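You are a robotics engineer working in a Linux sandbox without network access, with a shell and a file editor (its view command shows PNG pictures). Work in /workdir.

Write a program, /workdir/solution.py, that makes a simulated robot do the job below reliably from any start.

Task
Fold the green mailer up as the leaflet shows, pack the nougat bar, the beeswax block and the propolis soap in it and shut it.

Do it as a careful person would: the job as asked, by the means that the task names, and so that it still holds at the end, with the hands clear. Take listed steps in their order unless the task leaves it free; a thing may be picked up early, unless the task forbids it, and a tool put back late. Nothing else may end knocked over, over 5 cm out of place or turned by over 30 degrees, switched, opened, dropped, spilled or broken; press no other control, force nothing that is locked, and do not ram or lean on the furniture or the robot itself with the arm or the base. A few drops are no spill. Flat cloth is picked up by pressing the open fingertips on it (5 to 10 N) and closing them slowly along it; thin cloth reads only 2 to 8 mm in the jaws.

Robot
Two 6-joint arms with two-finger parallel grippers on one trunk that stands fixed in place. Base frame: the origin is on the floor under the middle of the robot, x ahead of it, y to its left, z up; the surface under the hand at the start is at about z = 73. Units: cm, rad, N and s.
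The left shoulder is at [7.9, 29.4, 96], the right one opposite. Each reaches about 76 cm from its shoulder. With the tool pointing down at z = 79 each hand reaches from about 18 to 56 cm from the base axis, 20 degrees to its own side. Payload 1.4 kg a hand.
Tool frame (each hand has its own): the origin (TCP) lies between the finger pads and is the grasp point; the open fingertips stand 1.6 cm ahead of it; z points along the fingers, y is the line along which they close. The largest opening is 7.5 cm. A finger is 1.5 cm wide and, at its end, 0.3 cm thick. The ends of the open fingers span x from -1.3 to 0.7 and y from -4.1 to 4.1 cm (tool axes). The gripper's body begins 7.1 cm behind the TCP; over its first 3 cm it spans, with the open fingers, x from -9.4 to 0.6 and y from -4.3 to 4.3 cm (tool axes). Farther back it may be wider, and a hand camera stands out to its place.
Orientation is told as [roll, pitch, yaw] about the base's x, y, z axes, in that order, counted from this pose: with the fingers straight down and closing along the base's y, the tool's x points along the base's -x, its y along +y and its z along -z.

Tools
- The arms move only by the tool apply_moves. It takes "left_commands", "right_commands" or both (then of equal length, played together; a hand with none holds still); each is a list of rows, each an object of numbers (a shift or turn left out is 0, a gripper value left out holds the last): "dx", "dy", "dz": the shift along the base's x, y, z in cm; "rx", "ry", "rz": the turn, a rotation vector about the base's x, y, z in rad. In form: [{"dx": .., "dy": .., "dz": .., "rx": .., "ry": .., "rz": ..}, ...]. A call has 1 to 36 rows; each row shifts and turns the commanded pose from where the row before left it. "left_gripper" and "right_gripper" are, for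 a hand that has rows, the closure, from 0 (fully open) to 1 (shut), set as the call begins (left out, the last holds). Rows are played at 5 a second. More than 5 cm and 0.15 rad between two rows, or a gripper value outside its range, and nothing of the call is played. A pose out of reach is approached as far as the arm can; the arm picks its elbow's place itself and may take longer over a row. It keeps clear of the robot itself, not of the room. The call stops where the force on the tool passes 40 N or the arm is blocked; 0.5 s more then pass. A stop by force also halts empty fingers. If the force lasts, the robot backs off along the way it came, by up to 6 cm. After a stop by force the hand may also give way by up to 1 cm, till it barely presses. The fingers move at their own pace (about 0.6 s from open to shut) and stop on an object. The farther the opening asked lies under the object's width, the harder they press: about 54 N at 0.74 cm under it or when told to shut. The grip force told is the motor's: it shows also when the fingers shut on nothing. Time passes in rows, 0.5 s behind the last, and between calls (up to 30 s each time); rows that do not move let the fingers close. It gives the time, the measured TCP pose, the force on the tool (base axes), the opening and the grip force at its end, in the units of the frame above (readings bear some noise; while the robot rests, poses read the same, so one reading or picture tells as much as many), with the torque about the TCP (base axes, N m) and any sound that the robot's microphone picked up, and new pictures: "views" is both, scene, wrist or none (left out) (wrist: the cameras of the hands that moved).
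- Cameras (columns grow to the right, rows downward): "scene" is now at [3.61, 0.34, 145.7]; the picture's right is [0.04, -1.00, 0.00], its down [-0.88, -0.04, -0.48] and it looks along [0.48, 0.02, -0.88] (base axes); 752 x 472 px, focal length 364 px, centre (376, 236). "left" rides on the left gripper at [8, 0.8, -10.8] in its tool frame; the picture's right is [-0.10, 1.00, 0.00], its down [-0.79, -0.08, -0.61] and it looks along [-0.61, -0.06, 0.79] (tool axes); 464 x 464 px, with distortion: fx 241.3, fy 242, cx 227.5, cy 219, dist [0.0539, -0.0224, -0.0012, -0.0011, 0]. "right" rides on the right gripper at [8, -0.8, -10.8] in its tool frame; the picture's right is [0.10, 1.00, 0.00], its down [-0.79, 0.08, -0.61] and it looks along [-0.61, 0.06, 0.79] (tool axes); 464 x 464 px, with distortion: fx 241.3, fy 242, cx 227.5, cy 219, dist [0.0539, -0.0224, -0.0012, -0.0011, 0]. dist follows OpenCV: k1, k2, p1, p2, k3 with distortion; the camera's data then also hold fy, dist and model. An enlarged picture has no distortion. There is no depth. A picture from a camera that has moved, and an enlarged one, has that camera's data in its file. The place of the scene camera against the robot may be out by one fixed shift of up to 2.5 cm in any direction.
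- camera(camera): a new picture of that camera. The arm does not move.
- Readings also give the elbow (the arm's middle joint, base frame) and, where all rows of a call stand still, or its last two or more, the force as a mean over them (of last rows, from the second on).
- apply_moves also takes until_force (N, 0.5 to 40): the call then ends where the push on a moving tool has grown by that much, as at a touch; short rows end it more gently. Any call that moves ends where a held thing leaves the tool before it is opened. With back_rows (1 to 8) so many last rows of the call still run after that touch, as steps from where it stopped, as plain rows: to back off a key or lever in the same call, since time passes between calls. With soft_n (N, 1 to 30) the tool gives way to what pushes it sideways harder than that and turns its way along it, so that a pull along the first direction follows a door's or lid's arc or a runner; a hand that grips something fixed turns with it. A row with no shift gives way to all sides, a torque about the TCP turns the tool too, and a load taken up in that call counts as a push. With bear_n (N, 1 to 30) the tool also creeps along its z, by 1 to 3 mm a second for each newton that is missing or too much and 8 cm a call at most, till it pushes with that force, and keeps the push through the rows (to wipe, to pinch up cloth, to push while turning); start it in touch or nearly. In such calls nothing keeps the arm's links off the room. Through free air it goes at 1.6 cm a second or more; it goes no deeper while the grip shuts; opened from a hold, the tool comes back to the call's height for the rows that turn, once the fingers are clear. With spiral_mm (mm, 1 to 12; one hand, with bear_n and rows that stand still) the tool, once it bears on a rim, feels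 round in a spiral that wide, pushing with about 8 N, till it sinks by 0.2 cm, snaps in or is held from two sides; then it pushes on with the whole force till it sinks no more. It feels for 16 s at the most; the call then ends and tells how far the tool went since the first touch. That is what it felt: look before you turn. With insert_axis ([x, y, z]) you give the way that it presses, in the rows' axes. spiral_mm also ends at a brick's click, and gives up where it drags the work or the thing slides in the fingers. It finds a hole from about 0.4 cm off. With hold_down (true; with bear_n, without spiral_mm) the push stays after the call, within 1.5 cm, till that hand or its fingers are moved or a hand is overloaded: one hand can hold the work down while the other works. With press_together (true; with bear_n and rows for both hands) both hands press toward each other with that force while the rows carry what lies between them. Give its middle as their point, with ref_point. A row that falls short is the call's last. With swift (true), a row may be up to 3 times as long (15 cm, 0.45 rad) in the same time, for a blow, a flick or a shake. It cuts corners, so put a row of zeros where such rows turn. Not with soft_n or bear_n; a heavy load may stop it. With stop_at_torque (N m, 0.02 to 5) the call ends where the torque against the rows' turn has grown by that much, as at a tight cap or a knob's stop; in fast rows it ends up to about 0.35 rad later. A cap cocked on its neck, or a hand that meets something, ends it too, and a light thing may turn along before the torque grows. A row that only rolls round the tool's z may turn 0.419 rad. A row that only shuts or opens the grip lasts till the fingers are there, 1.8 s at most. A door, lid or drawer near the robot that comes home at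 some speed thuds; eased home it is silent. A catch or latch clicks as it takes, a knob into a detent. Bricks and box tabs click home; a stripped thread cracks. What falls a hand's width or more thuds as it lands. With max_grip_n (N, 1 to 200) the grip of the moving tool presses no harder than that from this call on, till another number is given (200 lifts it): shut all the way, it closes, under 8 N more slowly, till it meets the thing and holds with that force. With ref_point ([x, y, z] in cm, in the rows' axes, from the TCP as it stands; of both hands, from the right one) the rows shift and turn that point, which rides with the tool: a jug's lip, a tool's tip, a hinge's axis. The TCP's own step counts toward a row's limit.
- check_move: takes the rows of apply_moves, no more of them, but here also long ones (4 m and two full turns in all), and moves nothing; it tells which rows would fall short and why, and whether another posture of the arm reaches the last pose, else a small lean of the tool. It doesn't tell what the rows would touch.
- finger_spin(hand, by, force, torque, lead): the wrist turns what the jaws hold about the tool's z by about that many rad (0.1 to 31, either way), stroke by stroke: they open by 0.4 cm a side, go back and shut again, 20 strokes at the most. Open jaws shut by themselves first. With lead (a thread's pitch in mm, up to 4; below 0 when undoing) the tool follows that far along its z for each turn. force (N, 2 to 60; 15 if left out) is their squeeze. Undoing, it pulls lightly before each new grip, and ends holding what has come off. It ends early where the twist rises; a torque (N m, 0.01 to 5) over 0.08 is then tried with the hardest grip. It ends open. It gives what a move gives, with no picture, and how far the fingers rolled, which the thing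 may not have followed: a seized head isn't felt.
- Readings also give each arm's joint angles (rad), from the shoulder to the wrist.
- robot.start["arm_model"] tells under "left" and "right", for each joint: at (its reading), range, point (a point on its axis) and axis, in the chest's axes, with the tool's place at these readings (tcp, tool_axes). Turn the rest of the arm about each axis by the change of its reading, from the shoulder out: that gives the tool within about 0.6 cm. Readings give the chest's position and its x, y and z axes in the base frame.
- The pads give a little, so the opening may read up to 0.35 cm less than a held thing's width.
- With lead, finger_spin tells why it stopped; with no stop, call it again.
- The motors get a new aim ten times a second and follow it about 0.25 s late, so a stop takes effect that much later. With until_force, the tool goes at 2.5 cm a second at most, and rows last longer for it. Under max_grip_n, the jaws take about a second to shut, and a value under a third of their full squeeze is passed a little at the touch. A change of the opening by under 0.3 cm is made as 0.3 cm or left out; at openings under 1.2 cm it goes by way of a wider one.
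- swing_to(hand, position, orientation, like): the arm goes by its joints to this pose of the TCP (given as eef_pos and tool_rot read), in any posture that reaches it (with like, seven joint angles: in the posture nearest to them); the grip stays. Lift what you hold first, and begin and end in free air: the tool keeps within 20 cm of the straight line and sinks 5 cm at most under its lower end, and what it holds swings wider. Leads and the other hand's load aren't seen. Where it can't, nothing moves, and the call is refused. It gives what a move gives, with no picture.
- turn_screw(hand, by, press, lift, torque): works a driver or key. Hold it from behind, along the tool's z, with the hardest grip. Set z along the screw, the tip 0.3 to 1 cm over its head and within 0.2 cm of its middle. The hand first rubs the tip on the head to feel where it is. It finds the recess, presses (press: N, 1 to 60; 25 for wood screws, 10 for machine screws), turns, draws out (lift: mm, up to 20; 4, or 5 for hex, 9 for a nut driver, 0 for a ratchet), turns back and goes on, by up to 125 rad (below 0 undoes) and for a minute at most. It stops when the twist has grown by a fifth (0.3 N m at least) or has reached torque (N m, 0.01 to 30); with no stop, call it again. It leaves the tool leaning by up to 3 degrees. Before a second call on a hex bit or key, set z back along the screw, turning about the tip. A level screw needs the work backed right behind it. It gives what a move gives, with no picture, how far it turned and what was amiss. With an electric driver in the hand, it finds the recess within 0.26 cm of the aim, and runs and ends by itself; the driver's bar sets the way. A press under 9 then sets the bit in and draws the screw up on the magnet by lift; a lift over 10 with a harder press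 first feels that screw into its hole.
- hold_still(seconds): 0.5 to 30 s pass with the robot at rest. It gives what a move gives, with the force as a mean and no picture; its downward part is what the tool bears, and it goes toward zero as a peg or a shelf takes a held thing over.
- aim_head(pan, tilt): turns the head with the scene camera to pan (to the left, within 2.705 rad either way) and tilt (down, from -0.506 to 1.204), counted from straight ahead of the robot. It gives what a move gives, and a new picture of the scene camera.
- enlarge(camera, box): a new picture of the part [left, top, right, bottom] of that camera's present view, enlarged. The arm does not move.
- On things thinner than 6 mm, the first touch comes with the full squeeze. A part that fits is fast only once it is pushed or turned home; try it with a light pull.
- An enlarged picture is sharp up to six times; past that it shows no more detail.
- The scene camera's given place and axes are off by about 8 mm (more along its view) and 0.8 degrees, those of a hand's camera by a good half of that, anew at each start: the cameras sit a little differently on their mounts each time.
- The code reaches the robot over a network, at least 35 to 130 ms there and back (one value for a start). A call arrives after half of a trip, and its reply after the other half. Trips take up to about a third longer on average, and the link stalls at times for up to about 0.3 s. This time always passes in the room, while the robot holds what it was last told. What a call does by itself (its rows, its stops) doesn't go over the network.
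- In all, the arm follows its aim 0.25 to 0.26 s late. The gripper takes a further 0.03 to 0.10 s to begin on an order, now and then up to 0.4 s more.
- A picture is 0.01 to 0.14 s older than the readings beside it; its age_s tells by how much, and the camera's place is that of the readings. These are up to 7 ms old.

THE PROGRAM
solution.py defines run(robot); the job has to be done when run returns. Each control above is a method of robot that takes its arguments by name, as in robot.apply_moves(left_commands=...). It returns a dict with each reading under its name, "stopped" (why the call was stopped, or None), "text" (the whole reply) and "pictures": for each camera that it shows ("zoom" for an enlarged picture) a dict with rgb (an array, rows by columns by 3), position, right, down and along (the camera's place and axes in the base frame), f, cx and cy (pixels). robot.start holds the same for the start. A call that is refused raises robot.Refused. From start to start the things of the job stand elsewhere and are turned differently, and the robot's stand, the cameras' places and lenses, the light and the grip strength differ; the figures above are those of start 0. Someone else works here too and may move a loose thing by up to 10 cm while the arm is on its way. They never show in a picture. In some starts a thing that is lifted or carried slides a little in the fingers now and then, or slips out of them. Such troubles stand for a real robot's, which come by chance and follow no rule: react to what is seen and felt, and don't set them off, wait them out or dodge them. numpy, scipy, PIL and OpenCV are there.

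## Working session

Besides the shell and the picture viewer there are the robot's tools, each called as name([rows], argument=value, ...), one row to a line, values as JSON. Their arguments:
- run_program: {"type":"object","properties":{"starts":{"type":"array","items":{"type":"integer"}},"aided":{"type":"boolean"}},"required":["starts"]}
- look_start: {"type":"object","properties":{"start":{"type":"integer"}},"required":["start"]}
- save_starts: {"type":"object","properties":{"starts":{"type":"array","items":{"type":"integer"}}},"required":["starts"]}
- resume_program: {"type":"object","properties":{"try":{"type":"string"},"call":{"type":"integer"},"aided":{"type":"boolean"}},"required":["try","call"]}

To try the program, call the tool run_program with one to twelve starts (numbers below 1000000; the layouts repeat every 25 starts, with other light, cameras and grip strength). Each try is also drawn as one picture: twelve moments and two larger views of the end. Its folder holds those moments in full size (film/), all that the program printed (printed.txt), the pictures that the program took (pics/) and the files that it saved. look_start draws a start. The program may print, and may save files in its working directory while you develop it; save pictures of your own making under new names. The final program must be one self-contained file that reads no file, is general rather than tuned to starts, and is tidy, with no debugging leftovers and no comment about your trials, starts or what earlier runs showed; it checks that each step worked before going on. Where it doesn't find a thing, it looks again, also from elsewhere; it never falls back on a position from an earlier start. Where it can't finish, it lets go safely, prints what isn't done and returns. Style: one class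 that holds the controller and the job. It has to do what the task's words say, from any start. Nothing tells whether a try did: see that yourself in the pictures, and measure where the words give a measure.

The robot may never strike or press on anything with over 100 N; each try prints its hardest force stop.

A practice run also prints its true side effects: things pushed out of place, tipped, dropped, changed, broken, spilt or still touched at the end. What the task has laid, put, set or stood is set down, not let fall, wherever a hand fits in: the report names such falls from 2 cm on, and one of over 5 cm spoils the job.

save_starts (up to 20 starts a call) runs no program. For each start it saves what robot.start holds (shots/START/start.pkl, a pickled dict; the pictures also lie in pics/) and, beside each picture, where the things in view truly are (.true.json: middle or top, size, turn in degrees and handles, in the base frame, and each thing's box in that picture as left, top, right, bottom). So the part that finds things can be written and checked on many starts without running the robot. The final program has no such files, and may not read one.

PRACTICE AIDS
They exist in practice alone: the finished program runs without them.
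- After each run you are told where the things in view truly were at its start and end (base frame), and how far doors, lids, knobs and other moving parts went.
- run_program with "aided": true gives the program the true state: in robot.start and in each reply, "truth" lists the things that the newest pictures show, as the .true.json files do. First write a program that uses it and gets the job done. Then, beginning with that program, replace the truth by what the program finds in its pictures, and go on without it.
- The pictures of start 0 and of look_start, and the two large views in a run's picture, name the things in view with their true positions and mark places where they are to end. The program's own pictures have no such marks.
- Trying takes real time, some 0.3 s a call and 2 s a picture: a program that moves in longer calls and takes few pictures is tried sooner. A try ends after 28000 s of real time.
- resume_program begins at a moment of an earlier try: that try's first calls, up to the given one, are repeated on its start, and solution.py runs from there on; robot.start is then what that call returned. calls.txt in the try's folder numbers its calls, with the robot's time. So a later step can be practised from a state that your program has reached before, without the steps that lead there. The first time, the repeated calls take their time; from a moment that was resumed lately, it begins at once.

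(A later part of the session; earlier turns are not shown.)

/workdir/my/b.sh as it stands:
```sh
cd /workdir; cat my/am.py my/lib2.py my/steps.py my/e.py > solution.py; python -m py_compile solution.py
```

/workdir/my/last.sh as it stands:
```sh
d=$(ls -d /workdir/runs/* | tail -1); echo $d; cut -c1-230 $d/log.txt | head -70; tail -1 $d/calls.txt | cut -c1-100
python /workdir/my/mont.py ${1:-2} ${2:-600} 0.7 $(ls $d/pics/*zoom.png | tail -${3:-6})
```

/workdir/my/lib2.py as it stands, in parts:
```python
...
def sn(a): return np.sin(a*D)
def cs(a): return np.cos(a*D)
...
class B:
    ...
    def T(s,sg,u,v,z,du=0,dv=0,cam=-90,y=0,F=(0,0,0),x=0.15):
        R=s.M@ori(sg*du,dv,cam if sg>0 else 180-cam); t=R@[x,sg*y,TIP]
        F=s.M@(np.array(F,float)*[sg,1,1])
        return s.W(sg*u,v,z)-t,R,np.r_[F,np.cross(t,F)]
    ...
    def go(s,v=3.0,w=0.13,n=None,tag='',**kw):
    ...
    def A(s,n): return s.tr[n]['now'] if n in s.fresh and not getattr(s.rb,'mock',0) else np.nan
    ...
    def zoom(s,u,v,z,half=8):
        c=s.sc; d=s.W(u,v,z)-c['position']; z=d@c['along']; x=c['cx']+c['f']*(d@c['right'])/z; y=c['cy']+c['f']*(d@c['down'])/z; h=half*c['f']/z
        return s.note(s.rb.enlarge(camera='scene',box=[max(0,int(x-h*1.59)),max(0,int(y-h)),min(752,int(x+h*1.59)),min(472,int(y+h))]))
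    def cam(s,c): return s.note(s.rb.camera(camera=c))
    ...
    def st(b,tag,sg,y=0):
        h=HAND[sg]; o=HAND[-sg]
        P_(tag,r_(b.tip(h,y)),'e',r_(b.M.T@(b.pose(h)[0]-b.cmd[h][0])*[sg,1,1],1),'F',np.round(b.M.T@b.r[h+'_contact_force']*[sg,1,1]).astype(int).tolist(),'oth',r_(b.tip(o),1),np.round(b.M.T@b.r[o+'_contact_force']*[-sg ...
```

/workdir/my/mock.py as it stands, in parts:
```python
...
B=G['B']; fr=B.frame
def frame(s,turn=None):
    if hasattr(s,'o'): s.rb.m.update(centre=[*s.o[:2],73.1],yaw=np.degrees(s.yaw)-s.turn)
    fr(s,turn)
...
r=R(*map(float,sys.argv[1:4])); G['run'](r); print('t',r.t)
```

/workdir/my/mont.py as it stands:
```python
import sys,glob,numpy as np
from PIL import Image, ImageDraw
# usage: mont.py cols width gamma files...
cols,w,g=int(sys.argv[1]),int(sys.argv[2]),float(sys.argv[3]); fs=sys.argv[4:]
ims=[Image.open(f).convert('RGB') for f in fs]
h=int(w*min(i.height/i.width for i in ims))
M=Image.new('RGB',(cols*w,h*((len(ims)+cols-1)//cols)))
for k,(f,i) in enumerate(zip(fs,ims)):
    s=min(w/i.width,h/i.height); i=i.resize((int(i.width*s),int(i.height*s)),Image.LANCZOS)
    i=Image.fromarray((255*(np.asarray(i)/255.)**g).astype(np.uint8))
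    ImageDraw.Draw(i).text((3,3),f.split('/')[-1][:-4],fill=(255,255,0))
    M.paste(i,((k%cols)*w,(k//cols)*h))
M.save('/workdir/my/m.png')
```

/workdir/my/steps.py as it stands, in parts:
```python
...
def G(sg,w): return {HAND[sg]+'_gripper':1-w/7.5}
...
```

resume_program(try="064_start15", call=247, aided=true)

```text
start 15: the program ran to its end; ended at 390 s after 26 calls; force stops 0; side effects: none; picture: runs/068_start15/film.png
truly, at the start (base frame, cm): green mailer middle [45.6, -4.2, 73.1], turned -12.0 degrees; nougat bar middle [41.9, 25.3, 73.8], turned 0.0 degrees; green mailer inside top [45.6, -3.8, 73.3], turned -12.0 degrees; beeswax block middle [56.5, 21.8, 73.8], turned 171.0 degrees; propolis soap middle [33.4, -20.3, 73.9], turned -162.0 degrees; green mailer left front ear middle [34.4, -8.9, 73.1], turned to -0.0 degrees (shut 90.0, open 0.0); green mailer front wall middle [44.1, -11.0, 73.1], turned to 0.0 degrees (shut 90.0, open 0.0); green mailer left outer wall middle [35.0, -2.0, 73.1], turned to -0.0 degrees (shut 90.0, open 0.0); green mailer left wall top middle [32.3, -1.5, 73.1], turned to -0.0 degrees (shut 90.0, open 0.0); green mailer left inner wall middle [29.7, -0.9, 73.1], turned to 0.0 degrees (shut 90.0, open 0.0); green mailer right front ear middle [53.9, -12.9, 73.1], turned to -0.0 degrees (shut 90.0, open 0.0); green mailer left lid wing middle [39.7, 11.4, 73.1], turned to 0.0 degrees (shut 90.0, open 0.0); green mailer left back ear middle [37.2, 4.6, 73.1], turned to 0.0 degrees (shut 90.0, open 0.0); green mailer back wall middle [47.0, 2.8, 73.1], turned to -0.0 degrees (shut 90.0, open 0.0); green mailer right outer wall middle [56.1, -6.3, 73.1], turned to -0.0 degrees (shut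 90.0, open 0.0); green mailer right wall top middle [58.8, -6.9, 73.1], turned to -0.0 degrees (shut 90.0, open 0.0)
truly, at the end (base frame, cm): green mailer middle [38.7, -0.6, 73.1], turned -86.0 degrees; nougat bar middle [41.8, -1.0, 74.1], turned -86.0 degrees; green mailer inside top [39.1, -0.5, 73.3], turned -86.0 degrees; beeswax block middle [37.2, 1.7, 74.1], turned 95.0 degrees; propolis soap middle [37.8, -3.9, 74.2], turned -85.0 degrees; green mailer right lid wing middle [43.2, -8.1, 82.7], turned to 68.7 degrees (shut 90.0, open 0.0); green mailer left lid wing middle [42.1, 7.6, 82.7], turned to 65.8 degrees (shut 90.0, open 0.0); green mailer right wall top middle [39.3, -8.6, 78.0], turned to 80.7 degrees (shut 90.0, open 0.0); green mailer left wall top middle [38.1, 7.4, 78.0], turned to 87.7 degrees (shut 90.0, open 0.0); green mailer right outer wall middle [39.3, -8.9, 75.6], turned to 89.5 degrees (shut 90.0, open 0.0); green mailer right front ear middle [36.6, -8.7, 75.4], turned to 89.4 degrees (shut 90.0, open 0.0); green mailer right inner wall middle [39.2, -8.2, 75.7], turned to 98.4 degrees (shut 90.0, open 0.0); green mailer left outer wall middle [38.1, 7.8, 75.6], turned to 89.4 degrees (shut 90.0, open 0.0); green mailer left front ear middle [35.4, 7.2, 75.4], turned to 89.3 degrees (shut 90.0, open 0.0); green mailer left inner wall middle [38.2, 7.1, 75.7], turned to 91.5 degrees (shut 90.0, open 0.0); green mailer tuck flap middle [43.8, -0.2, 88.3], turned to 50.3 degrees (shut 90.0, open 0.0)
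truly, parts that move: green mailer left front ear turns from 90 (shut) to 0 (open) degrees: -0 at the start, -0 to 89.3 on the way, 89.3 at the end; green mailer front wall turns from 90 (shut) to 0 (open) degrees: 0 at the start, 0 to 89.4 on the way, 89.4 at the end; green mailer left outer wall turns from 90 (shut) to 0 (open) degrees: -0 at the start, -0 to 89.4 on the way, 89.4 at the end; green mailer left wall top turns from 90 (shut) to 0 (open) degrees: -0 at the start, -0 to 87.7 on the way, 87.7 at the end; green mailer left inner wall turns from 90 (shut) to 0 (open) degrees: 0 at the start, 0 to 91.5 on the way, 91.5 at the end; green mailer right front ear turns from 90 (shut) to 0 (open) degrees: -0 at the start, -0 to 89.4 on the way, 89.4 at the end; green mailer left lid wing turns from 90 (shut) to 0 (open) degrees: 0 at the start, -1.5 to 135.7 on the way, 65.8 at the end; green mailer left back ear turns from 90 (shut) to 0 (open) degrees: 0 at the start, 0 to 0 on the way, 0 at the end
```

```bash
cd /workdir; bash my/last.sh 2 600 2
```

```text
/workdir/runs/068_start15
wing [5.7,3.26,10.3] e [0.1,-0.9,0.2] F [7,-10,4] oth [9.0,5.4,10.1] [2,6,-1] | M[-0.8,-0.7,0.3] -4 t1 B=90 Li=92 Lw=7 Lo=89 Lt=88 L=-12 Ri=98 Rw=135 Ro=90 Rt=81 T=-16
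held [8.01,4.07,10.21] e [-0.1,-0.1,-0.1] F [0,-3,1] oth [8.7,5.3,10.2] [0,1,0] | M[-0.2,-0.2,0.2] 0 t0 B=90? Li=92 Lo=89 Lt=88 L=-9 Rfe=89 Ri=98 Rw=55 Ro=90 Rt=81 T=-4
wing [5.65,3.5,10.63] e [0.0,-0.6,0.6] F [4,-8,5] oth [8.4,4.3,10.2] [0,4,0] | M[0.9,-0.5,0.3] 5 t1 B=90? Li=92 Lw=136 Lo=89 Lt=88 L=-9 Rfe=89 Ri=98 Rw=63 Ro=90 Rt=81 T=-17
flap [3.5,5.97,15.84] e [-0.0,-0.2,0.2] F [0,3,3] oth [8.2,4.2,10.2] [0,0,0] | M[0.4,-0.2,0.2] 2 t0 B=90 F=89 Lw=66 Lt=88 L=-9 Rfe=89 Ri=98 Rw=57 Ro=90 Rt=81
flap [3.61,8.25,13.19] e [0.1,0.1,0.2] F [0,1,4] oth [8.1,7.0,10.0] [2,-2,1] | M[0.2,-0.2,1.0] 1 t10 B=90 F=89? Li=92 Lw=66 Lt=88 L=-25 Rfe=89 Ri=98 Rw=56 Ro=90 Rt=81 T=102
back [3.39,3.37,15.31] e [-0.1,0.2,0.3] F [1,0,0] oth [7.9,3.4,10.1] [1,0,4] | M[0.3,0.3,0.2] 0 t0 B=91 F=89 Lw=66 Lt=88 Rfe=89 Ri=98 Rw=69 Ro=90 Rt=81 T=53
creased [15.98,-1.95,11.82] e [-0.0,0.0,-0.2] F [0,-1,0] oth [16.1,-2.0,12.0] [1,-3,0] | M[0.3,0.2,0.1] 0 t0 B=91? F=89? Lfe=89 Li=92 Lw=66 Lo=89 Lt=88 L=-12? Rfe=89 Ri=98 Rw=69 Ro=90 Rt=81 T=50
273 390.0 s enlarge
```

View /workdir/my/m.png

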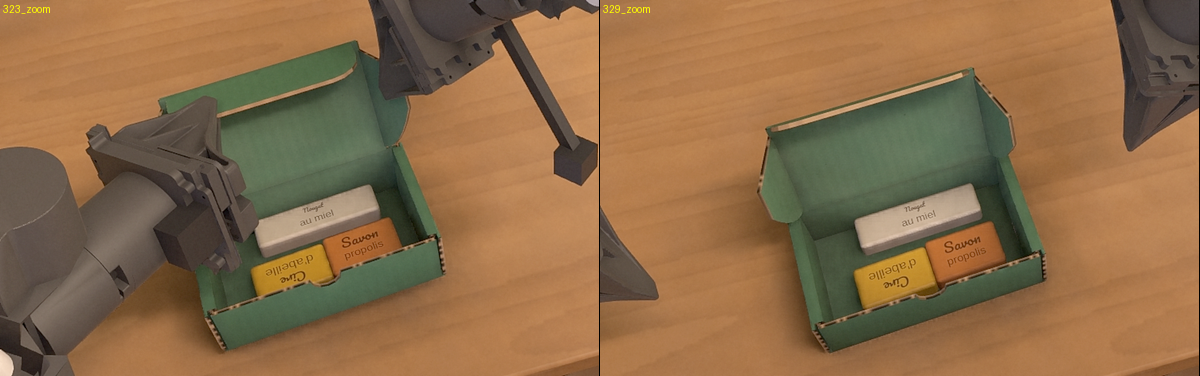

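```bash
cd /workdir
cat >> my/steps.py <<'EOF'
def pad(b,sg,lam,u,a=6,w=2.7):
    return b.T(sg,u,4.65-a*sn(lam)-w*cs(lam),4.94+a*cs(lam)-w*sn(lam),22,-15,-90)
def paddles(b,lam=-10,end=50):
    both=lambda L:dict(left=[pad(b,-1,*p) for p in L],right=[pad(b,1,*p) for p in L])
    b.go(**both([(lam,12),(lam,9.5)])); b.go(**both([(lam,7.5),(lam+3,6.1)]),v=.7); b.cam('scene'); b.st('squeeze',1)
    b.go(**both([(l,6.1) for l in (5,20,35)]),v=.7); b.cam('scene'); b.st('low',1)
    b.go(**both([(end,6.3)]),v=.7); b.cam('scene'); b.st('low',1)
    b.go(**both([(end,8.5),(end,12)]),v=1.5); b.cam('scene'); b.st('free',1)
def strad(b,sg,lam,gam,r=2.7,s=3.6,up=0,more=0):
    d=lambda x:np.array([-sn(x),cs(x)]); n=lambda x:np.array([cs(x),sn(x)])*.14
    c=np.array([4.65,4.94])+8.97*d(lam); p1=c+r*d(lam+gam)+n(lam+gam); p2=c-s*d(lam)+n(lam); m=(p1+p2)/2
    dv=np.degrees(np.arctan2(p1[1]-p2[1],p2[0]-p1[0])); w=np.hypot(*(p1-p2))+more
    return {HAND[sg]:b.T(sg,1,m[0]+up*sn(dv),m[1]+up*cs(dv),10,dv,0),**G(sg,w)}
def tuck(b,sg=1):
    b.go(left=b.T(-1,20,-2,12,30,-10,-90),right=b.T(1,12,-2,15,20,0,-30)); b.go(**strad(b,sg,48,50,up=4)); b.go(**strad(b,sg,48,52),v=1); b.cam('scene'); b.st('on',sg)
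    for l,g in ((51,66),(53,80),(54,93),(55,105),(56,117),(64,117),(72,115)):
        b.go(**strad(b,sg,l,g),n=2); b.cam('scene'); b.st((l,g,b.r[HAND[sg]+'_width'],b.r[HAND[sg]+'_grasp_force']),sg)
    b.zoom(0,0,5,14); b.go(**strad(b,sg,72,115,more=2),n=2); b.go(**strad(b,sg,72,115,up=4,more=2)); b.cam('scene'); b.st('rel',sg); b.zoom(0,0,5,14)
EOF
cat > my/e.py <<'EOF'
def run(robot):
    b=B(robot); b.frame(0); paddles(b); b.frame(); b.zoom(0,0,5,14); tuck(b)
EOF
bash my/b.sh; python my/mock.py 39 0 -90
```

```text
right margin -12 deg joint 4 [39.0, -1.0, 88.0] ['run:297', 'tuck:292']
right margin -6 deg joint 4 [39.0, -1.0, 87.0] ['run:297', 'tuck:292']
t 21.89999999999999
```

resume_program(try="068_start15", call=273, aided=true)

```text
start 15: the program ran to its end; ended at 414 s after 34 calls; force stops 0; side effects: none; picture: runs/069_start15/film.png
truly, at the start (base frame, cm): green mailer middle [45.6, -4.2, 73.1], turned -12.0 degrees; nougat bar middle [41.9, 25.3, 73.8], turned 0.0 degrees; green mailer inside top [45.6, -3.8, 73.3], turned -12.0 degrees; beeswax block middle [56.5, 21.8, 73.8], turned 171.0 degrees; propolis soap middle [33.4, -20.3, 73.9], turned -162.0 degrees; green mailer left front ear middle [34.4, -8.9, 73.1], turned to -0.0 degrees (shut 90.0, open 0.0); green mailer front wall middle [44.1, -11.0, 73.1], turned to 0.0 degrees (shut 90.0, open 0.0); green mailer left outer wall middle [35.0, -2.0, 73.1], turned to -0.0 degrees (shut 90.0, open 0.0); green mailer left wall top middle [32.3, -1.5, 73.1], turned to -0.0 degrees (shut 90.0, open 0.0); green mailer left inner wall middle [29.7, -0.9, 73.1], turned to 0.0 degrees (shut 90.0, open 0.0); green mailer right front ear middle [53.9, -12.9, 73.1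], turned to -0.0 degrees (shut 90.0, open 0.0); green mailer left lid wing middle [39.7, 11.4, 73.1], turned to 0.0 degrees (shut 90.0, open 0.0); green mailer left back ear middle [37.2, 4.6, 73.1], turned to 0.0 degrees (shut 90.0, open 0.0); green mailer back wall middle [47.0, 2.8, 73.1], turned to -0.0 degrees (shut 90.0, open 0.0); green mailer right outer wall middle [56.1, -6.3, 73.1], turned to -0.0 degrees (shut 90.0, open 0.0); green mailer right wall top middle [58.8, -6.9, 73.1], turned to -0.0 degrees (shut 90.0, open 0.0)
truly, at the end (base frame, cm): green mailer middle [38.5, -0.1, 73.1], turned -86.0 degrees; nougat bar middle [41.6, -0.6, 74.1], turned -86.0 degrees; green mailer inside top [38.9, -0.1, 73.3], turned -86.0 degrees; beeswax block middle [37.0, 2.0, 74.1], turned 95.0 degrees; propolis soap middle [37.6, -3.5, 74.2], turned -86.0 degrees; green mailer front wall middle [33.8, -0.5, 75.5], turned to 89.4 degrees (shut 90.0, open 0.0); green mailer right wall top middle [39.0, -8.1, 78.0], turned to 80.7 degrees (shut 90.0, open 0.0); green mailer right front ear middle [36.3, -8.3, 75.4], turned to 89.4 degrees (shut 90.0, open 0.0); green mailer lid middle [44.5, 0.3, 82.2], turned to -17.3 degrees (shut 90.0, open 0.0); green mailer right inner wall middle [39.0, -7.8, 75.7], turned to 98.4 degrees (shut 90.0, open 0.0); green mailer right lid wing middle [43.5, -7.6, 82.8], turned to 69.5 degrees (shut 90.0, open 0.0); green mailer right outer wall middle [39.0, -8.5, 75.6], turned to 89.5 degrees (shut 90.0, open 0.0); green mailer tuck flap middle [44.8, 0.3, 88.3], turned to 44.9 degrees (shut 90.0, open 0.0); green mailer left wall top middle [37.9, 7.9, 78.0], turned to 87.7 degrees (shut 90.0, open 0.0); green mailer back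 wall middle [43.1, 0.2, 75.6], turned to 89.9 degrees (shut 90.0, open 0.0); green mailer left inner wall middle [38.0, 7.5, 75.7], turned to 91.5 degrees (shut 90.0, open 0.0)
truly, parts that move: green mailer left front ear turns from 90 (shut) to 0 (open) degrees: -0 at the start, -0 to 89.3 on the way, 89.3 at the end; green mailer front wall turns from 90 (shut) to 0 (open) degrees: 0 at the start, 0 to 89.4 on the way, 89.4 at the end; green mailer left outer wall turns from 90 (shut) to 0 (open) degrees: -0 at the start, -0 to 89.4 on the way, 89.4 at the end; green mailer left wall top turns from 90 (shut) to 0 (open) degrees: -0 at the start, -0 to 87.7 on the way, 87.7 at the end; green mailer left inner wall turns from 90 (shut) to 0 (open) degrees: 0 at the start, 0 to 91.5 on the way, 91.5 at the end; green mailer right front ear turns from 90 (shut) to 0 (open) degrees: -0 at the start, -0 to 89.4 on the way, 89.4 at the end; green mailer left lid wing turns from 90 (shut) to 0 (open) degrees: 0 at the start, -1.5 to 135.7 on the way, 69.5 at the end; green mailer left back ear turns from 90 (shut) to 0 (open) degrees: 0 at the start, 0 to 0 on the way, 0 at the end
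```

```bash
cd /workdir; sed -i 's/cut -c1-230 $d\/log.txt/sed -E "s\/ (Lbe|Lfe|Rbe|Rfe|Lo|Ro|Li|Ri|Lt|Rt|B|F)=(8[0-9]|9[0-9])\\??\/\/g" $d\/log.txt | cut -c1-230/' my/last.sh; cat my/last.sh; bash my/last.sh 3 600 3
```

```text
d=$(ls -d /workdir/runs/* | tail -1); echo $d; sed -E "s/ (Lbe|Lfe|Rbe|Rfe|Lo|Ro|Li|Ri|Lt|Rt|B|F)=(8[0-9]|9[0-9])\??//g" $d/log.txt | cut -c1-230 | head -70; tail -1 $d/calls.txt | cut -c1-100
python /workdir/my/mont.py ${1:-2} ${2:-600} 0.7 $(ls $d/pics/*zoom.png | tail -${3:-6})
/workdir/runs/069_start15
squeeze [6.56,2.64,11.14] e [0.4,-0.0,-0.1] F [3,-3,0] oth [6.5,2.7,11.1] [1,1,1] | M[0.0,0.0,0.1] 0 t0 Lw=112 L=-12 Rw=106 T=50
low [6.26,-1.03,8.26] e [0.2,-0.0,-0.0] F [0,2,-1] oth [6.1,-1.0,8.3] [0,0,1] | M[0.0,0.0,0.1] 0 t0 Lw=70 L=-12 Rw=70 T=50?
low [6.35,-1.64,6.83] e [0.1,0.1,0.1] F [-1,3,1] oth [6.4,-1.8,6.8] [1,1,2] | M[0.0,0.0,0.1] 0 t0 Lw=70 L=-12? Rw=70 T=50?
free [12.13,-1.74,6.66] e [0.1,-0.1,-0.1] F [0,3,-1] oth [11.9,-1.6,6.6] [-2,2,-1] | M[0.0,0.0,0.1] 0 t0 Lw=70 L=-12? Rw=70 T=50?
[402.5]  r:[2.25,-0.96,13.61] e[0.0,0.0,0.0] F[3,-4,0] w5.9  <right hand o=row 5 (row 5: joint 4 at its end (1 is at the shoulder); short by 1.3 cm and 0.07 rad)> | M[-0.5,0.2,0.1] 2 t0 Lw=70 L=-20 Rw=70 T=51
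on [0.95,-1.98,9.54] e [-0.1,-0.0,-0.1] F [-4,6,-1] oth [20.0,-1.9,12.0] [0,-1,-2] | M[-0.5,0.2,0.2] 2 t0 Lw=70 L=-21 Rw=70 T=45
(51,66,5.48,0.2) [0.89,-2.02,8.77] e [-0.1,0.1,-0.2] F [-4,6,0] oth [20.0,-1.9,12.0] [-1,1,-1] | M[-0.5,0.2,0.1] 1 t0 Lw=70 L=-18 Rw=70 T=45
(53,80,5.1,0.0) [0.91,-1.91,8.23] e [-0.1,0.2,-0.2] F [-4,5,-1] oth [20.0,-1.9,12.0] [1,0,-1] | M[-0.5,0.2,0.1] 1 t0 Lw=70 L=-18 Rw=70 T=45
(54,93,4.58,0.1) [0.92,-1.78,7.84] e [-0.1,0.1,-0.3] F [-1,3,0] oth [20.0,-1.9,12.0] [-1,0,-1] | M[-0.5,0.2,0.1] 1 t0 Lw=70 L=-18 Rw=70 T=45
(55,105,4.09,0.0) [1.0,-1.61,7.67] e [-0.0,0.1,-0.2] F [-2,4,-1] oth [20.0,-1.9,12.0] [0,1,-1] | M[-0.5,0.2,0.1] 1 t0 Lw=70 L=-18 Rw=70 T=45
(56,117,3.6,0.0) [1.01,-1.36,7.44] e [0.0,0.1,-0.2] F [-3,3,0] oth [20.0,-1.9,12.0] [0,0,0] | M[-0.5,0.2,0.1] 1 t0 L=-18 Rw=70 T=45
(64,117,3.6,0.0) [1.0,-1.72,6.47] e [-0.0,0.1,-0.3] F [-2,2,-1] oth [20.0,-1.9,12.0] [-1,1,0] | M[-0.5,0.2,0.1] 1 t0 L=-18 Rw=70 T=45?
(72,115,3.6,0.0) [0.98,-1.93,5.56] e [-0.0,0.1,-0.3] F [-2,3,-2] oth [20.0,-1.9,12.0] [-1,1,0] | M[-0.5,0.2,0.1] 1 t0 L=-18 Rw=70 T=45?
rel [0.92,-3.73,9.13] e [-0.1,0.2,-0.3] F [-3,3,-1] oth [20.0,-1.9,12.0] [0,1,-1] | M[-0.5,-0.2,0.1] 0 t0 L=-17 Rw=70 T=45
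307 413.8 s enlarge
```

View /workdir/my/m.png

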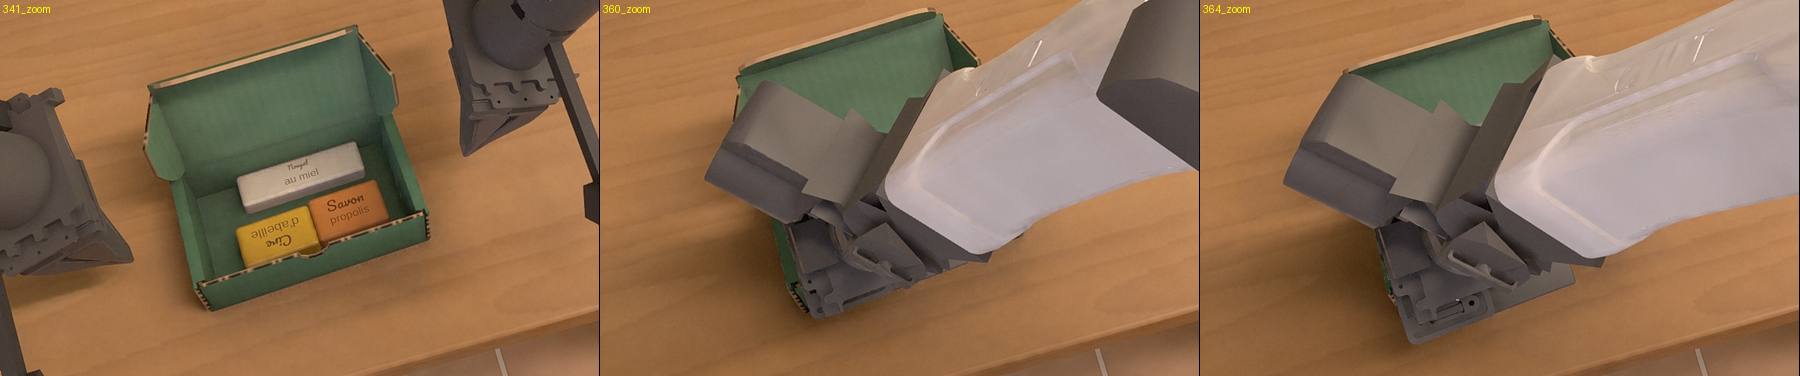

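```bash
cd /workdir
python - <<'EOF'
s=open('my/steps.py').read()
i=s.index('def pad('); j=s.index('def strad')
s=s[:i]+'''def pad(b,sg,lam,u,a=6,w=2.7):
    return b.T(sg,u,4.65-a*sn(lam)-w*cs(lam),4.94+a*cs(lam)-w*sn(lam),27,-8,-132,-2.25)
def paddles(b,lam=-12,end=54):
    both=lambda L:dict(left=[pad(b,-1,*p) for p in L],right=[pad(b,1,*p) for p in L])
    b.go(**both([(lam,15,6,1.5),(lam,13,6,.8),(lam,10.3,6,1)]),**G(1,4.5),**G(-1,4.5)); b.go(**both([(lam,9.3,6,2.4),(lam+8,6.9)]),v=.7); b.cam('scene'); b.st('squeeze',1); b.zoom(0,0,5,14)
    b.go(**both([(l,6.9) for l in (10,22,35)]),v=.7); b.cam('scene'); b.st('low',1)
    b.go(**both([(end,7.1)]),v=.7); b.cam('scene'); b.st('low',1)
    b.go(**both([(end-3,8.5,6,1.8),(end-10,14,8,0)]),v=1.5); b.cam('scene'); b.st('free',1)
'''+s[j:]
s=s.replace("    return {HAND[sg]:b.T(sg,1,m[0]+up*sn(dv),m[1]+up*cs(dv),10,dv,0)","    dv=min(dv,10); return {HAND[sg]:b.T(sg,1,m[0],m[1]+up,22,dv,0)").replace("b.T(1,12,-2,15,20,0,-30)","b.T(1,12,-2,14,28,0,-30)").replace("48,50,up=4","52,50,up=4.5").replace("48,52)","52,56)").replace("(51,66),(53,80)","(53,68),(53,80)").replace("s=3.6","s=3.3")
open('my/steps.py','w').write(s)
EOF
bash my/b.sh; python my/mock.py 39 0 -90
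```

```text
t 23.899999999999988
```

resume_program(try="068_start15", call=273, aided=true)

```text
start 15: the program ran to its end; ended at 417 s after 35 calls; force stops 0; side effects: none; picture: runs/070_start15/film.png
truly, at the start (base frame, cm): green mailer middle [45.6, -4.2, 73.1], turned -12.0 degrees; nougat bar middle [41.9, 25.3, 73.8], turned 0.0 degrees; green mailer inside top [45.6, -3.8, 73.3], turned -12.0 degrees; beeswax block middle [56.5, 21.8, 73.8], turned 171.0 degrees; propolis soap middle [33.4, -20.3, 73.9], turned -162.0 degrees; green mailer left front ear middle [34.4, -8.9, 73.1], turned to -0.0 degrees (shut 90.0, open 0.0); green mailer front wall middle [44.1, -11.0, 73.1], turned to 0.0 degrees (shut 90.0, open 0.0); green mailer left outer wall middle [35.0, -2.0, 73.1], turned to -0.0 degrees (shut 90.0, open 0.0); green mailer left wall top middle [32.3, -1.5, 73.1], turned to -0.0 degrees (shut 90.0, open 0.0); green mailer left inner wall middle [29.7, -0.9, 73.1], turned to 0.0 degrees (shut 90.0, open 0.0); green mailer right front ear middle [53.9, -12.9, 73.1], turned to -0.0 degrees (shut 90.0, open 0.0); green mailer left lid wing middle [39.7, 11.4, 73.1], turned to 0.0 degrees (shut 90.0, open 0.0); green mailer left back ear middle [37.2, 4.6, 73.1], turned to 0.0 degrees (shut 90.0, open 0.0); green mailer back wall middle [47.0, 2.8, 73.1], turned to -0.0 degrees (shut 90.0, open 0.0); green mailer right outer wall middle [56.1, -6.3, 73.1], turned to -0.0 degrees (shut 90.0, open 0.0); green mailer right wall top middle [58.8, -6.9, 73.1], turned to -0.0 degrees (shut 90.0, open 0.0)
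truly, at the end (base frame, cm): green mailer middle [37.3, 7.5, 73.1], turned -85.0 degrees; nougat bar middle [40.4, 7.3, 74.1], turned -85.0 degrees; green mailer inside top [37.7, 7.5, 73.3], turned -85.0 degrees; beeswax block middle [35.8, 9.8, 74.1], turned 97.0 degrees; propolis soap middle [36.6, 4.0, 74.2], turned -83.0 degrees; green mailer right lid wing middle [40.3, -0.1, 82.2], turned to 66.9 degrees (shut 90.0, open 0.0); green mailer right wall top middle [38.0, -0.5, 78.0], turned to 80.7 degrees (shut 90.0, open 0.0); green mailer left lid wing middle [38.9, 15.5, 82.2], turned to 69.5 degrees (shut 90.0, open 0.0); green mailer right outer wall middle [38.0, -0.8, 75.6], turned to 89.5 degrees (shut 90.0, open 0.0); green mailer right inner wall middle [38.0, -0.1, 75.7], turned to 98.3 degrees (shut 90.0, open 0.0); green mailer left wall top middle [36.5, 15.5, 78.0], turned to 87.6 degrees (shut 90.0, open 0.0); green mailer left outer wall middle [36.5, 15.8, 75.6], turned to 89.4 degrees (shut 90.0, open 0.0); green mailer left inner wall middle [36.6, 15.1, 75.7], turned to 91.5 degrees (shut 90.0, open 0.0); green mailer tuck flap middle [38.7, 7.6, 87.8], turned to 50.3 degrees (shut 90.0, open 0.0); green mailer front wall middle [32.6, 7.1, 75.5], turned to 89.5 degrees (shut 90.0, open 0.0); green mailer lid middle [41.2, 7.8, 82.4], turned to 8.7 degrees (shut 90.0, open 0.0)
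truly, parts that move: green mailer left front ear turns from 90 (shut) to 0 (open) degrees: -0 at the start, -0 to 89.3 on the way, 89.3 at the end; green mailer front wall turns from 90 (shut) to 0 (open) degrees: 0 at the start, 0 to 89.5 on the way, 89.5 at the end; green mailer left outer wall turns from 90 (shut) to 0 (open) degrees: -0 at the start, -0 to 89.4 on the way, 89.4 at the end; green mailer left wall top turns from 90 (shut) to 0 (open) degrees: -0 at the start, -0 to 87.7 on the way, 87.6 at the end; green mailer left inner wall turns from 90 (shut) to 0 (open) degrees: 0 at the start, 0 to 91.5 on the way, 91.5 at the end; green mailer right front ear turns from 90 (shut) to 0 (open) degrees: -0 at the start, -0 to -0 on the way, -0 at the end; green mailer left lid wing turns from 90 (shut) to 0 (open) degrees: 0 at the start, 0 to 105.3 on the way, 69.5 at the end; green mailer left back ear turns from 90 (shut) to 0 (open) degrees: 0 at the start, 0 to 0 on the way, 0 at the end
```

```bash
cd /workdir; bash my/last.sh 2 600 4
```

```text
/workdir/runs/070_start15
squeeze [5.73,3.85,11.98] e [0.3,0.1,-0.1] F [2,3,0] oth [5.7,3.8,11.9] [2,-1,0] | M[-0.1,-0.8,0.1] 0 t0 Lw=101 L=-5 Rw=96 T=50
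low [5.52,0.64,9.32] e [0.1,0.3,0.1] F [0,5,-1] oth [5.5,0.5,9.3] [0,1,0] | M[0.0,-1.1,0.1] 0 t0 Lw=102 L=19 Rw=99 T=50
low [5.5,-0.01,7.54] e [-0.1,0.4,0.3] F [1,-1,3] oth [5.4,-0.1,7.4] [1,0,1] | M[-0.1,-1.3,0.1] 1 t0 Lw=105 L=32 Rw=98 T=50
free [12.68,0.49,11.48] e [0.2,0.0,-0.2] F [-2,-3,-1] oth [12.5,0.5,11.6] [1,-4,0] | M[0.1,-2.4,0.1] -1 t0 Lw=70 L=9 Rw=70 T=50
on [1.3,-2.54,9.38] e [0.3,-0.1,0.2] F [1,1,3] oth [20.1,-2.1,12.0] [0,-1,0] | M[-8.1,1.4,0.1] 2 t0 Lw=70 L=11 Rw=67 T=56
(53,68,5.16,0.1) [1.29,-2.45,8.79] e [0.3,-0.1,0.0] F [-2,4,1] oth [20.1,-2.1,12.0] [0,0,-1] | M[-8.2,1.4,0.1] 2 t0 Lw=70 L=13 Rw=67 T=57
(53,80,4.76,0.1) [1.27,-2.22,8.47] e [0.3,-0.0,-0.1] F [-1,3,0] oth [20.1,-2.1,12.0] [-1,-1,0] | M[-8.3,1.4,0.1] 2 t0 Lw=70 L=12 Rw=67 T=53
(54,93,4.35,0.1) [1.18,-2.16,8.2] e [0.2,-0.1,-0.0] F [-3,4,-1] oth [20.1,-2.1,12.0] [0,0,0] | M[-8.3,1.4,0.1] 2 t0 Lw=70 L=12? Rw=67 T=50
(55,105,3.97,0.1) [1.24,-2.0,8.0] e [0.2,-0.2,0.1] F [-2,2,-2] oth [20.1,-2.1,12.0] [-1,0,0] | M[-8.3,1.4,0.1] 2 t0 Lw=70 L=12? Rw=67 T=50
(56,117,3.45,0.1) [1.2,-1.63,7.75] e [0.2,-0.0,-0.0] F [-2,3,0] oth [20.1,-2.1,12.0] [-1,0,0] | M[-8.3,1.4,0.1] 2 t0 Lw=70 L=12? Rw=67 T=50
(64,117,3.45,0.0) [1.24,-2.13,6.8] e [0.2,-0.2,-0.1] F [-2,3,-2] oth [20.1,-2.1,12.0] [-1,1,0] | M[-8.3,1.4,0.1] 2 t0 Lw=70 L=9 Rw=67 T=50?
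(72,115,3.45,0.0) [1.27,-2.28,5.91] e [0.3,-0.1,0.0] F [4,-1,2] oth [20.1,-2.1,12.0] [-1,0,0] | M[-8.3,1.4,0.1] 2 t0 Lw=70 L=9? Rw=67 T=50
rel [1.37,-2.22,9.83] e [0.4,-0.0,-0.1] F [-2,2,-2] oth [20.1,-2.0,12.0] [0,1,0] | M[-8.3,1.4,0.1] 2 t0 Lw=70 L=9 Rw=67 T=50
308 416.6 s enlarge
```

View /workdir/my/m.png

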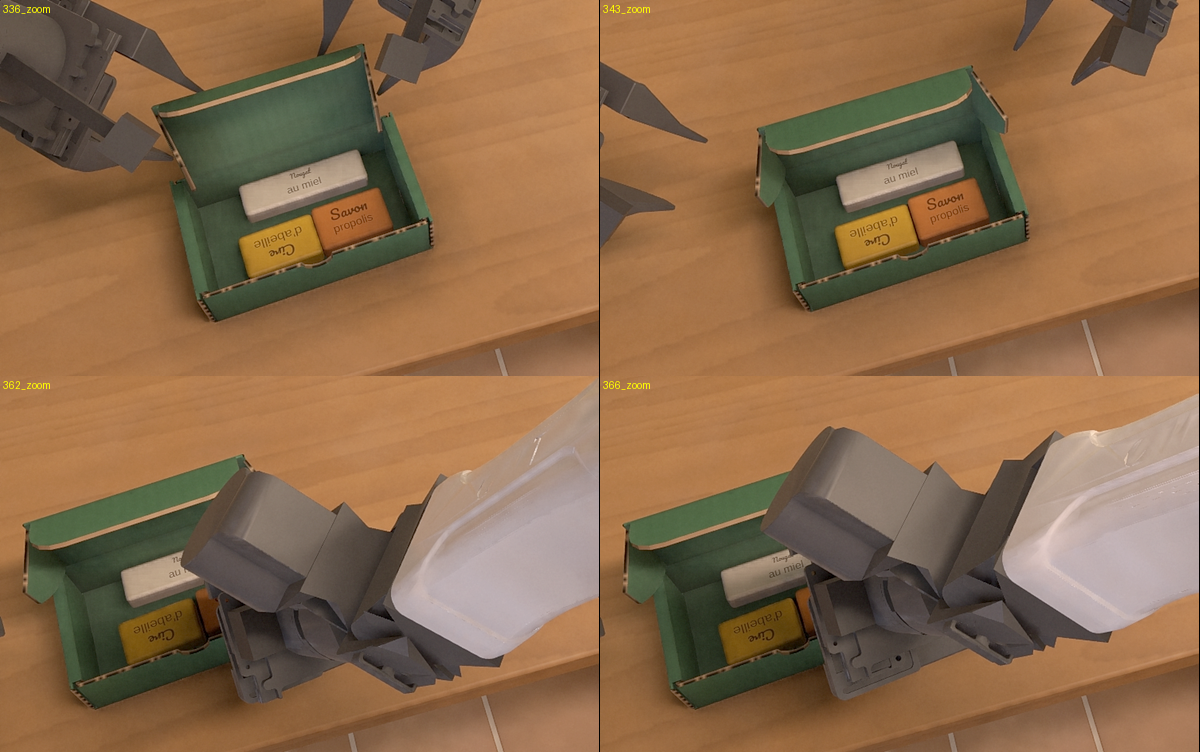

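```bash
cd /workdir; python - <<'EOF'
s=open('my/steps.py').read()
i=s.index('def pad('); j=s.index('def strad')
s=s[:i]+'''def pad(b,sg,lam,u,n=-.45,slide=0,a=6.6):
    return b.T(sg,u,4.65-slide-a*sn(lam)-n*cs(lam),4.94+a*cs(lam)-n*sn(lam),27,np.interp(lam,(35,80),(-8,-33)),-132,2.25)
def paddles(b,lam=-12,end=78):
    both=lambda L:dict(left=[pad(b,-1,*p) for p in L],right=[pad(b,1,*p) for p in L])
    b.go(**both([(lam,12,-1.7),(lam,10,-2.2),(lam,7.4,-2)]),**G(1,4.5),**G(-1,4.5)); b.go(**both([(lam,6.3,-.8),(lam+8,4.0)]),v=.7); b.cam('scene'); b.st('squeeze',1)
    b.go(**both([(10,4,-.45,.5),(22,4,-.45,.8),(35,4.1,-.45,1)]),v=.7); b.cam('scene'); b.st('low',1)
    b.go(**both([(55,4.5,-.4,1)]),v=.7); b.cam('scene'); b.st('low',1)
    b.go(**both([(end,4.6,-.3,1)]),v=.7); b.cam('scene'); b.st('low',1)
    b.go(**both([(60,4.8,-.4,1),(45,5.5,-1,1),(40,12,-2,1)]),v=1.5); b.cam('scene'); b.st('free',1)
'''+s[j:]
open('my/steps.py','w').write(s)
EOF
cat > my/e.py <<'EOF'
def run(robot):
    b=B(robot); b.frame(0); paddles(b); b.frame(); b.zoom(0,0,5,14)
    if not b.A('lid')<35: tuck(b)
EOF
bash my/b.sh; python my/mock.py 39 0 -90
```

```text
t 26.599999999999987
```

resume_program(try="068_start15", call=273, aided=true)

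```text
start 15: the program ran to its end; ended at 418 s after 36 calls; force stops 0; side effects: none; picture: runs/071_start15/film.png
truly, at the start (base frame, cm): green mailer middle [45.6, -4.2, 73.1], turned -12.0 degrees; nougat bar middle [41.9, 25.3, 73.8], turned 0.0 degrees; green mailer inside top [45.6, -3.8, 73.3], turned -12.0 degrees; beeswax block middle [56.5, 21.8, 73.8], turned 171.0 degrees; propolis soap middle [33.4, -20.3, 73.9], turned -162.0 degrees; green mailer left front ear middle [34.4, -8.9, 73.1], turned to -0.0 degrees (shut 90.0, open 0.0); green mailer front wall middle [44.1, -11.0, 73.1], turned to 0.0 degrees (shut 90.0, open 0.0); green mailer left outer wall middle [35.0, -2.0, 73.1], turned to -0.0 degrees (shut 90.0, open 0.0); green mailer left wall top middle [32.3, -1.5, 73.1], turned to -0.0 degrees (shut 90.0, open 0.0); green mailer left inner wall middle [29.7, -0.9, 73.1], turned to 0.0 degrees (shut 90.0, open 0.0); green mailer right front ear middle [53.9, -12.9, 73.1], turned to -0.0 degrees (shut 90.0, open 0.0); green mailer left lid wing middle [39.7, 11.4, 73.1], turned to 0.0 degrees (shut 90.0, open 0.0); green mailer left back ear middle [37.2, 4.6, 73.1], turned to 0.0 degrees (shut 90.0, open 0.0); green mailer back wall middle [47.0, 2.8, 73.1], turned to -0.0 degrees (shut 90.0, open 0.0); green mailer right outer wall middle [56.1, -6.3, 73.1], turned to -0.0 degrees (shut 90.0, open 0.0); green mailer right wall top middle [58.8, -6.9, 73.1], turned to -0.0 degrees (shut 90.0, open 0.0)
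truly, at the end (base frame, cm): green mailer middle [34.4, 8.7, 73.1], turned -84.0 degrees; nougat bar middle [37.4, 8.3, 74.1], turned -85.0 degrees; green mailer inside top [34.8, 8.7, 73.3], turned -84.0 degrees; beeswax block middle [32.4, 10.7, 74.1], turned 97.0 degrees; propolis soap middle [33.4, 5.0, 74.2], turned -83.0 degrees; green mailer right lid wing middle [37.9, 1.2, 82.4], turned to 69.4 degrees (shut 90.0, open 0.0); green mailer right wall top middle [35.3, 0.7, 77.9], turned to 93.5 degrees (shut 90.0, open 0.0); green mailer left lid wing middle [36.3, 16.7, 82.4], turned to 69.5 degrees (shut 90.0, open 0.0); green mailer right outer wall middle [35.3, 0.4, 75.6], turned to 89.4 degrees (shut 90.0, open 0.0); green mailer right inner wall middle [35.2, 1.1, 75.6], turned to 85.7 degrees (shut 90.0, open 0.0); green mailer left wall top middle [33.6, 16.7, 77.9], turned to 94.3 degrees (shut 90.0, open 0.0); green mailer left outer wall middle [33.6, 17.0, 75.6], turned to 89.4 degrees (shut 90.0, open 0.0); green mailer left inner wall middle [33.6, 16.3, 75.6], turned to 84.9 degrees (shut 90.0, open 0.0); green mailer tuck flap middle [36.7, 8.9, 88.1], turned to 50.3 degrees (shut 90.0, open 0.0); green mailer front wall middle [29.8, 8.2, 75.5], turned to 89.5 degrees (shut 90.0, open 0.0); green mailer lid middle [38.7, 9.1, 82.4], turned to 4.1 degrees (shut 90.0, open 0.0)
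truly, parts that move: green mailer left front ear turns from 90 (shut) to 0 (open) degrees: -0 at the start, -0 to 89.8 on the way, 89.4 at the end; green mailer front wall turns from 90 (shut) to 0 (open) degrees: 0 at the start, 0 to 89.5 on the way, 89.5 at the end; green mailer left outer wall turns from 90 (shut) to 0 (open) degrees: -0 at the start, -0 to 90.1 on the way, 89.4 at the end; green mailer left wall top turns from 90 (shut) to 0 (open) degrees: -0 at the start, -0 to 94.4 on the way, 94.3 at the end; green mailer left inner wall turns from 90 (shut) to 0 (open) degrees: 0 at the start, 0 to 91.5 on the way, 84.9 at the end; green mailer right front ear turns from 90 (shut) to 0 (open) degrees: -0 at the start, -0 to -0 on the way, -0 at the end; green mailer left lid wing turns from 90 (shut) to 0 (open) degrees: 0 at the start, 0 to 98.5 on the way, 69.5 at the end; green mailer left back ear turns from 90 (shut) to 0 (open) degrees: 0 at the start, 0 to 0 on the way, 0 at the end
```

```bash
cd /workdir; bash my/last.sh 3 500 3
```

```text
/workdir/runs/071_start15
squeeze [5.98,4.24,10.33] e [0.5,0.0,-0.2] F [3,-4,-1] oth [5.8,4.3,10.3] [1,2,0] | M[0.2,-1.0,0.2] 0 t0 Lw=90 L=-9 Rw=98 T=50
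low [5.93,-0.96,9.58] e [0.3,0.2,-0.1] F [1,3,-1] oth [5.8,-1.0,9.4] [0,2,0] | M[0.2,-5.1,0.1] 0 t0 Lw=96 Rw=96 T=50
low [6.02,-2.57,7.97] e [0.1,0.2,0.1] F [0,3,-1] oth [5.9,-2.8,7.7] [-1,3,-1] | M[0.2,-5.5,0.1] 1 t0 Lw=94 L=14 Rw=95 T=50
low [5.61,-2.84,6.42] e [-0.3,1.0,1.2] F [4,-2,13] oth [5.3,-3.2,6.1] [3,0,8] | M[0.1,-5.5,0.1] 1 t0 Lw=98 L=28 Rw=97 T=50?
free [13.68,-0.18,10.34] e [0.2,0.2,0.1] F [-1,-3,0] oth [13.5,-0.3,10.1] [0,-3,0] | M[-1.6,-5.4,0.1] -1 t0 Lw=70 L=4 Rw=70 T=50
on [1.27,-2.35,9.45] e [0.3,0.0,0.3] F [1,1,2] oth [20.0,-1.8,11.9] [-1,2,-1] | M[-7.9,1.6,0.1] 3 t0 Lw=70 L=5 Rw=69 T=73
(53,68,5.16,0.0) [1.18,-2.33,8.97] e [0.2,0.0,0.2] F [0,2,2] oth [20.0,-1.9,11.9] [0,0,0] | M[-7.9,1.6,0.1] 3 t0 Lw=70 L=7 Rw=69 T=74
(53,80,4.76,0.0) [1.15,-2.03,8.73] e [0.1,0.2,0.2] F [-3,4,-1] oth [20.0,-1.9,11.9] [0,2,-1] | M[-8.0,1.6,0.1] 3 t0 Lw=70 L=4 Rw=69 T=51
(54,93,4.35,0.1) [1.05,-1.92,8.36] e [0.0,0.1,0.2] F [-2,2,0] oth [20.0,-1.9,11.9] [0,2,0] | M[-8.0,1.6,0.1] 3 t0 Lw=70 L=4 Rw=69 T=50
(55,105,3.94,0.1) [1.11,-1.79,8.08] e [0.1,0.1,0.1] F [-4,4,-2] oth [20.0,-1.9,11.9] [0,2,-1] | M[-8.0,1.6,0.1] 3 t0 Lw=70 L=4 Rw=69 T=50
(56,117,3.45,0.2) [1.18,-1.54,7.83] e [0.2,0.1,0.1] F [-2,3,-1] oth [20.0,-1.9,11.9] [-1,2,-1] | M[-8.0,1.6,0.1] 3 t0 Lw=70 L=4 Rw=69 T=50
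(64,117,3.45,0.0) [1.07,-1.86,6.9] e [0.1,0.1,0.1] F [2,0,0] oth [20.0,-1.9,11.9] [0,2,-1] | M[-8.0,1.6,0.1] 3 t0 Lw=70 L=4 Rw=69 T=50
(72,115,3.45,0.0) [1.07,-2.12,6.07] e [0.1,0.1,0.2] F [1,0,1] oth [20.0,-1.9,11.9] [1,2,0] | M[-8.0,1.6,0.1] 3 t0 Lw=70 L=4 Rw=69 T=50
rel [0.98,-2.18,9.91] e [-0.0,0.0,-0.0] F [0,1,-2] oth [20.0,-1.9,11.9] [-1,1,0] | M[-8.0,1.6,0.1] 3 t0 Lw=70 L=4 Rw=69 T=50
309 418.4 s enlarge
```

View /workdir/my/m.png

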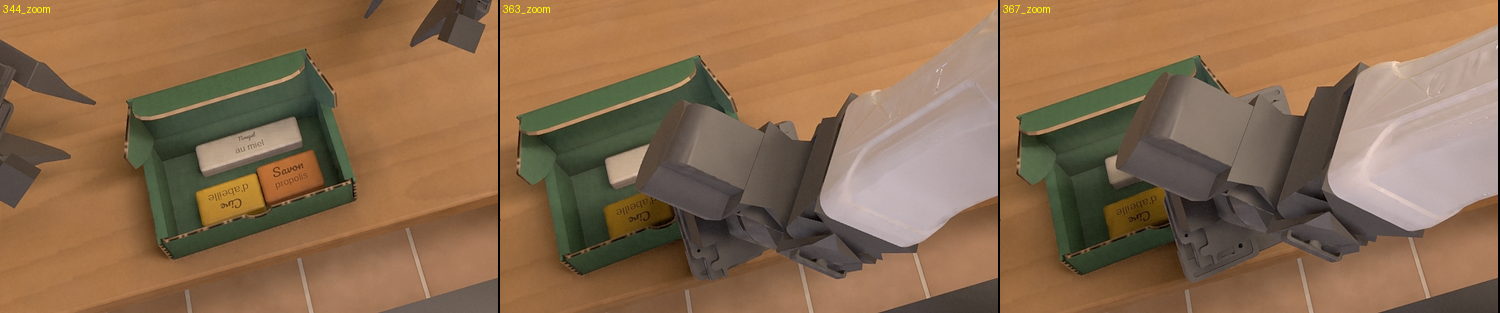

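```bash
cd /workdir
python - <<'EOF'
s=open('my/steps.py').read()
i=s.index('def pad('); j=s.index('def strad')
s=s[:i]+'''def pad(b,sg,lam,a,u,n=-.45,slide=0):
    return b.T(sg,u,4.65-slide-a*sn(lam)-n*cs(lam),4.94+a*cs(lam)-n*sn(lam),27,np.interp(lam,(-12,45,78),(-5,-18,-33)),-132,2.25)
def paddles(b,lam=-12,end=78):
    both=lambda L:dict(left=[pad(b,-1,*p) for p in L],right=[pad(b,1,*p) for p in L])
    b.go(**both([(lam,8.5,12,-1.7),(lam,8.5,10,-2.2),(lam,8.5,7.4,-2)]),**G(1,4.5),**G(-1,4.5)); b.go(**both([(lam,8.5,6.3,-1),(lam,8.3,3.8,-.5)]),v=.7); b.cam('scene'); b.st('squeeze',1)
    for p in ((10,7.3,3.8,-.45,.3),(30,6.2,3.9,-.45,.5),(45,5.3,4.1,-.4,.7),(60,4.8,4.4,-.35,.7),(end,4.8,4.6,-.3,.7)): b.go(**both([p]),v=.7); b.cam('scene'); b.st(p[0],1)
    b.go(**both([(60,5,4.8,-.4,.7),(45,5.5,5.5,-1,.7),(40,6,12,-2,.7)]),v=1.5); b.cam('scene'); b.st('free',1)
'''+s[j:]
open('my/steps.py','w').write(s)
EOF
cat > my/e.py <<'EOF'
def run(robot):
    b=B(robot); b.frame(0); paddles(b); b.frame(); b.zoom(0,0,5,14)
    if b.tr['lid']['now']>35: tuck(b)
EOF
bash my/b.sh; python my/mock.py 39 0 -90 2>&1 | grep margin
```

```text
(no output)
```

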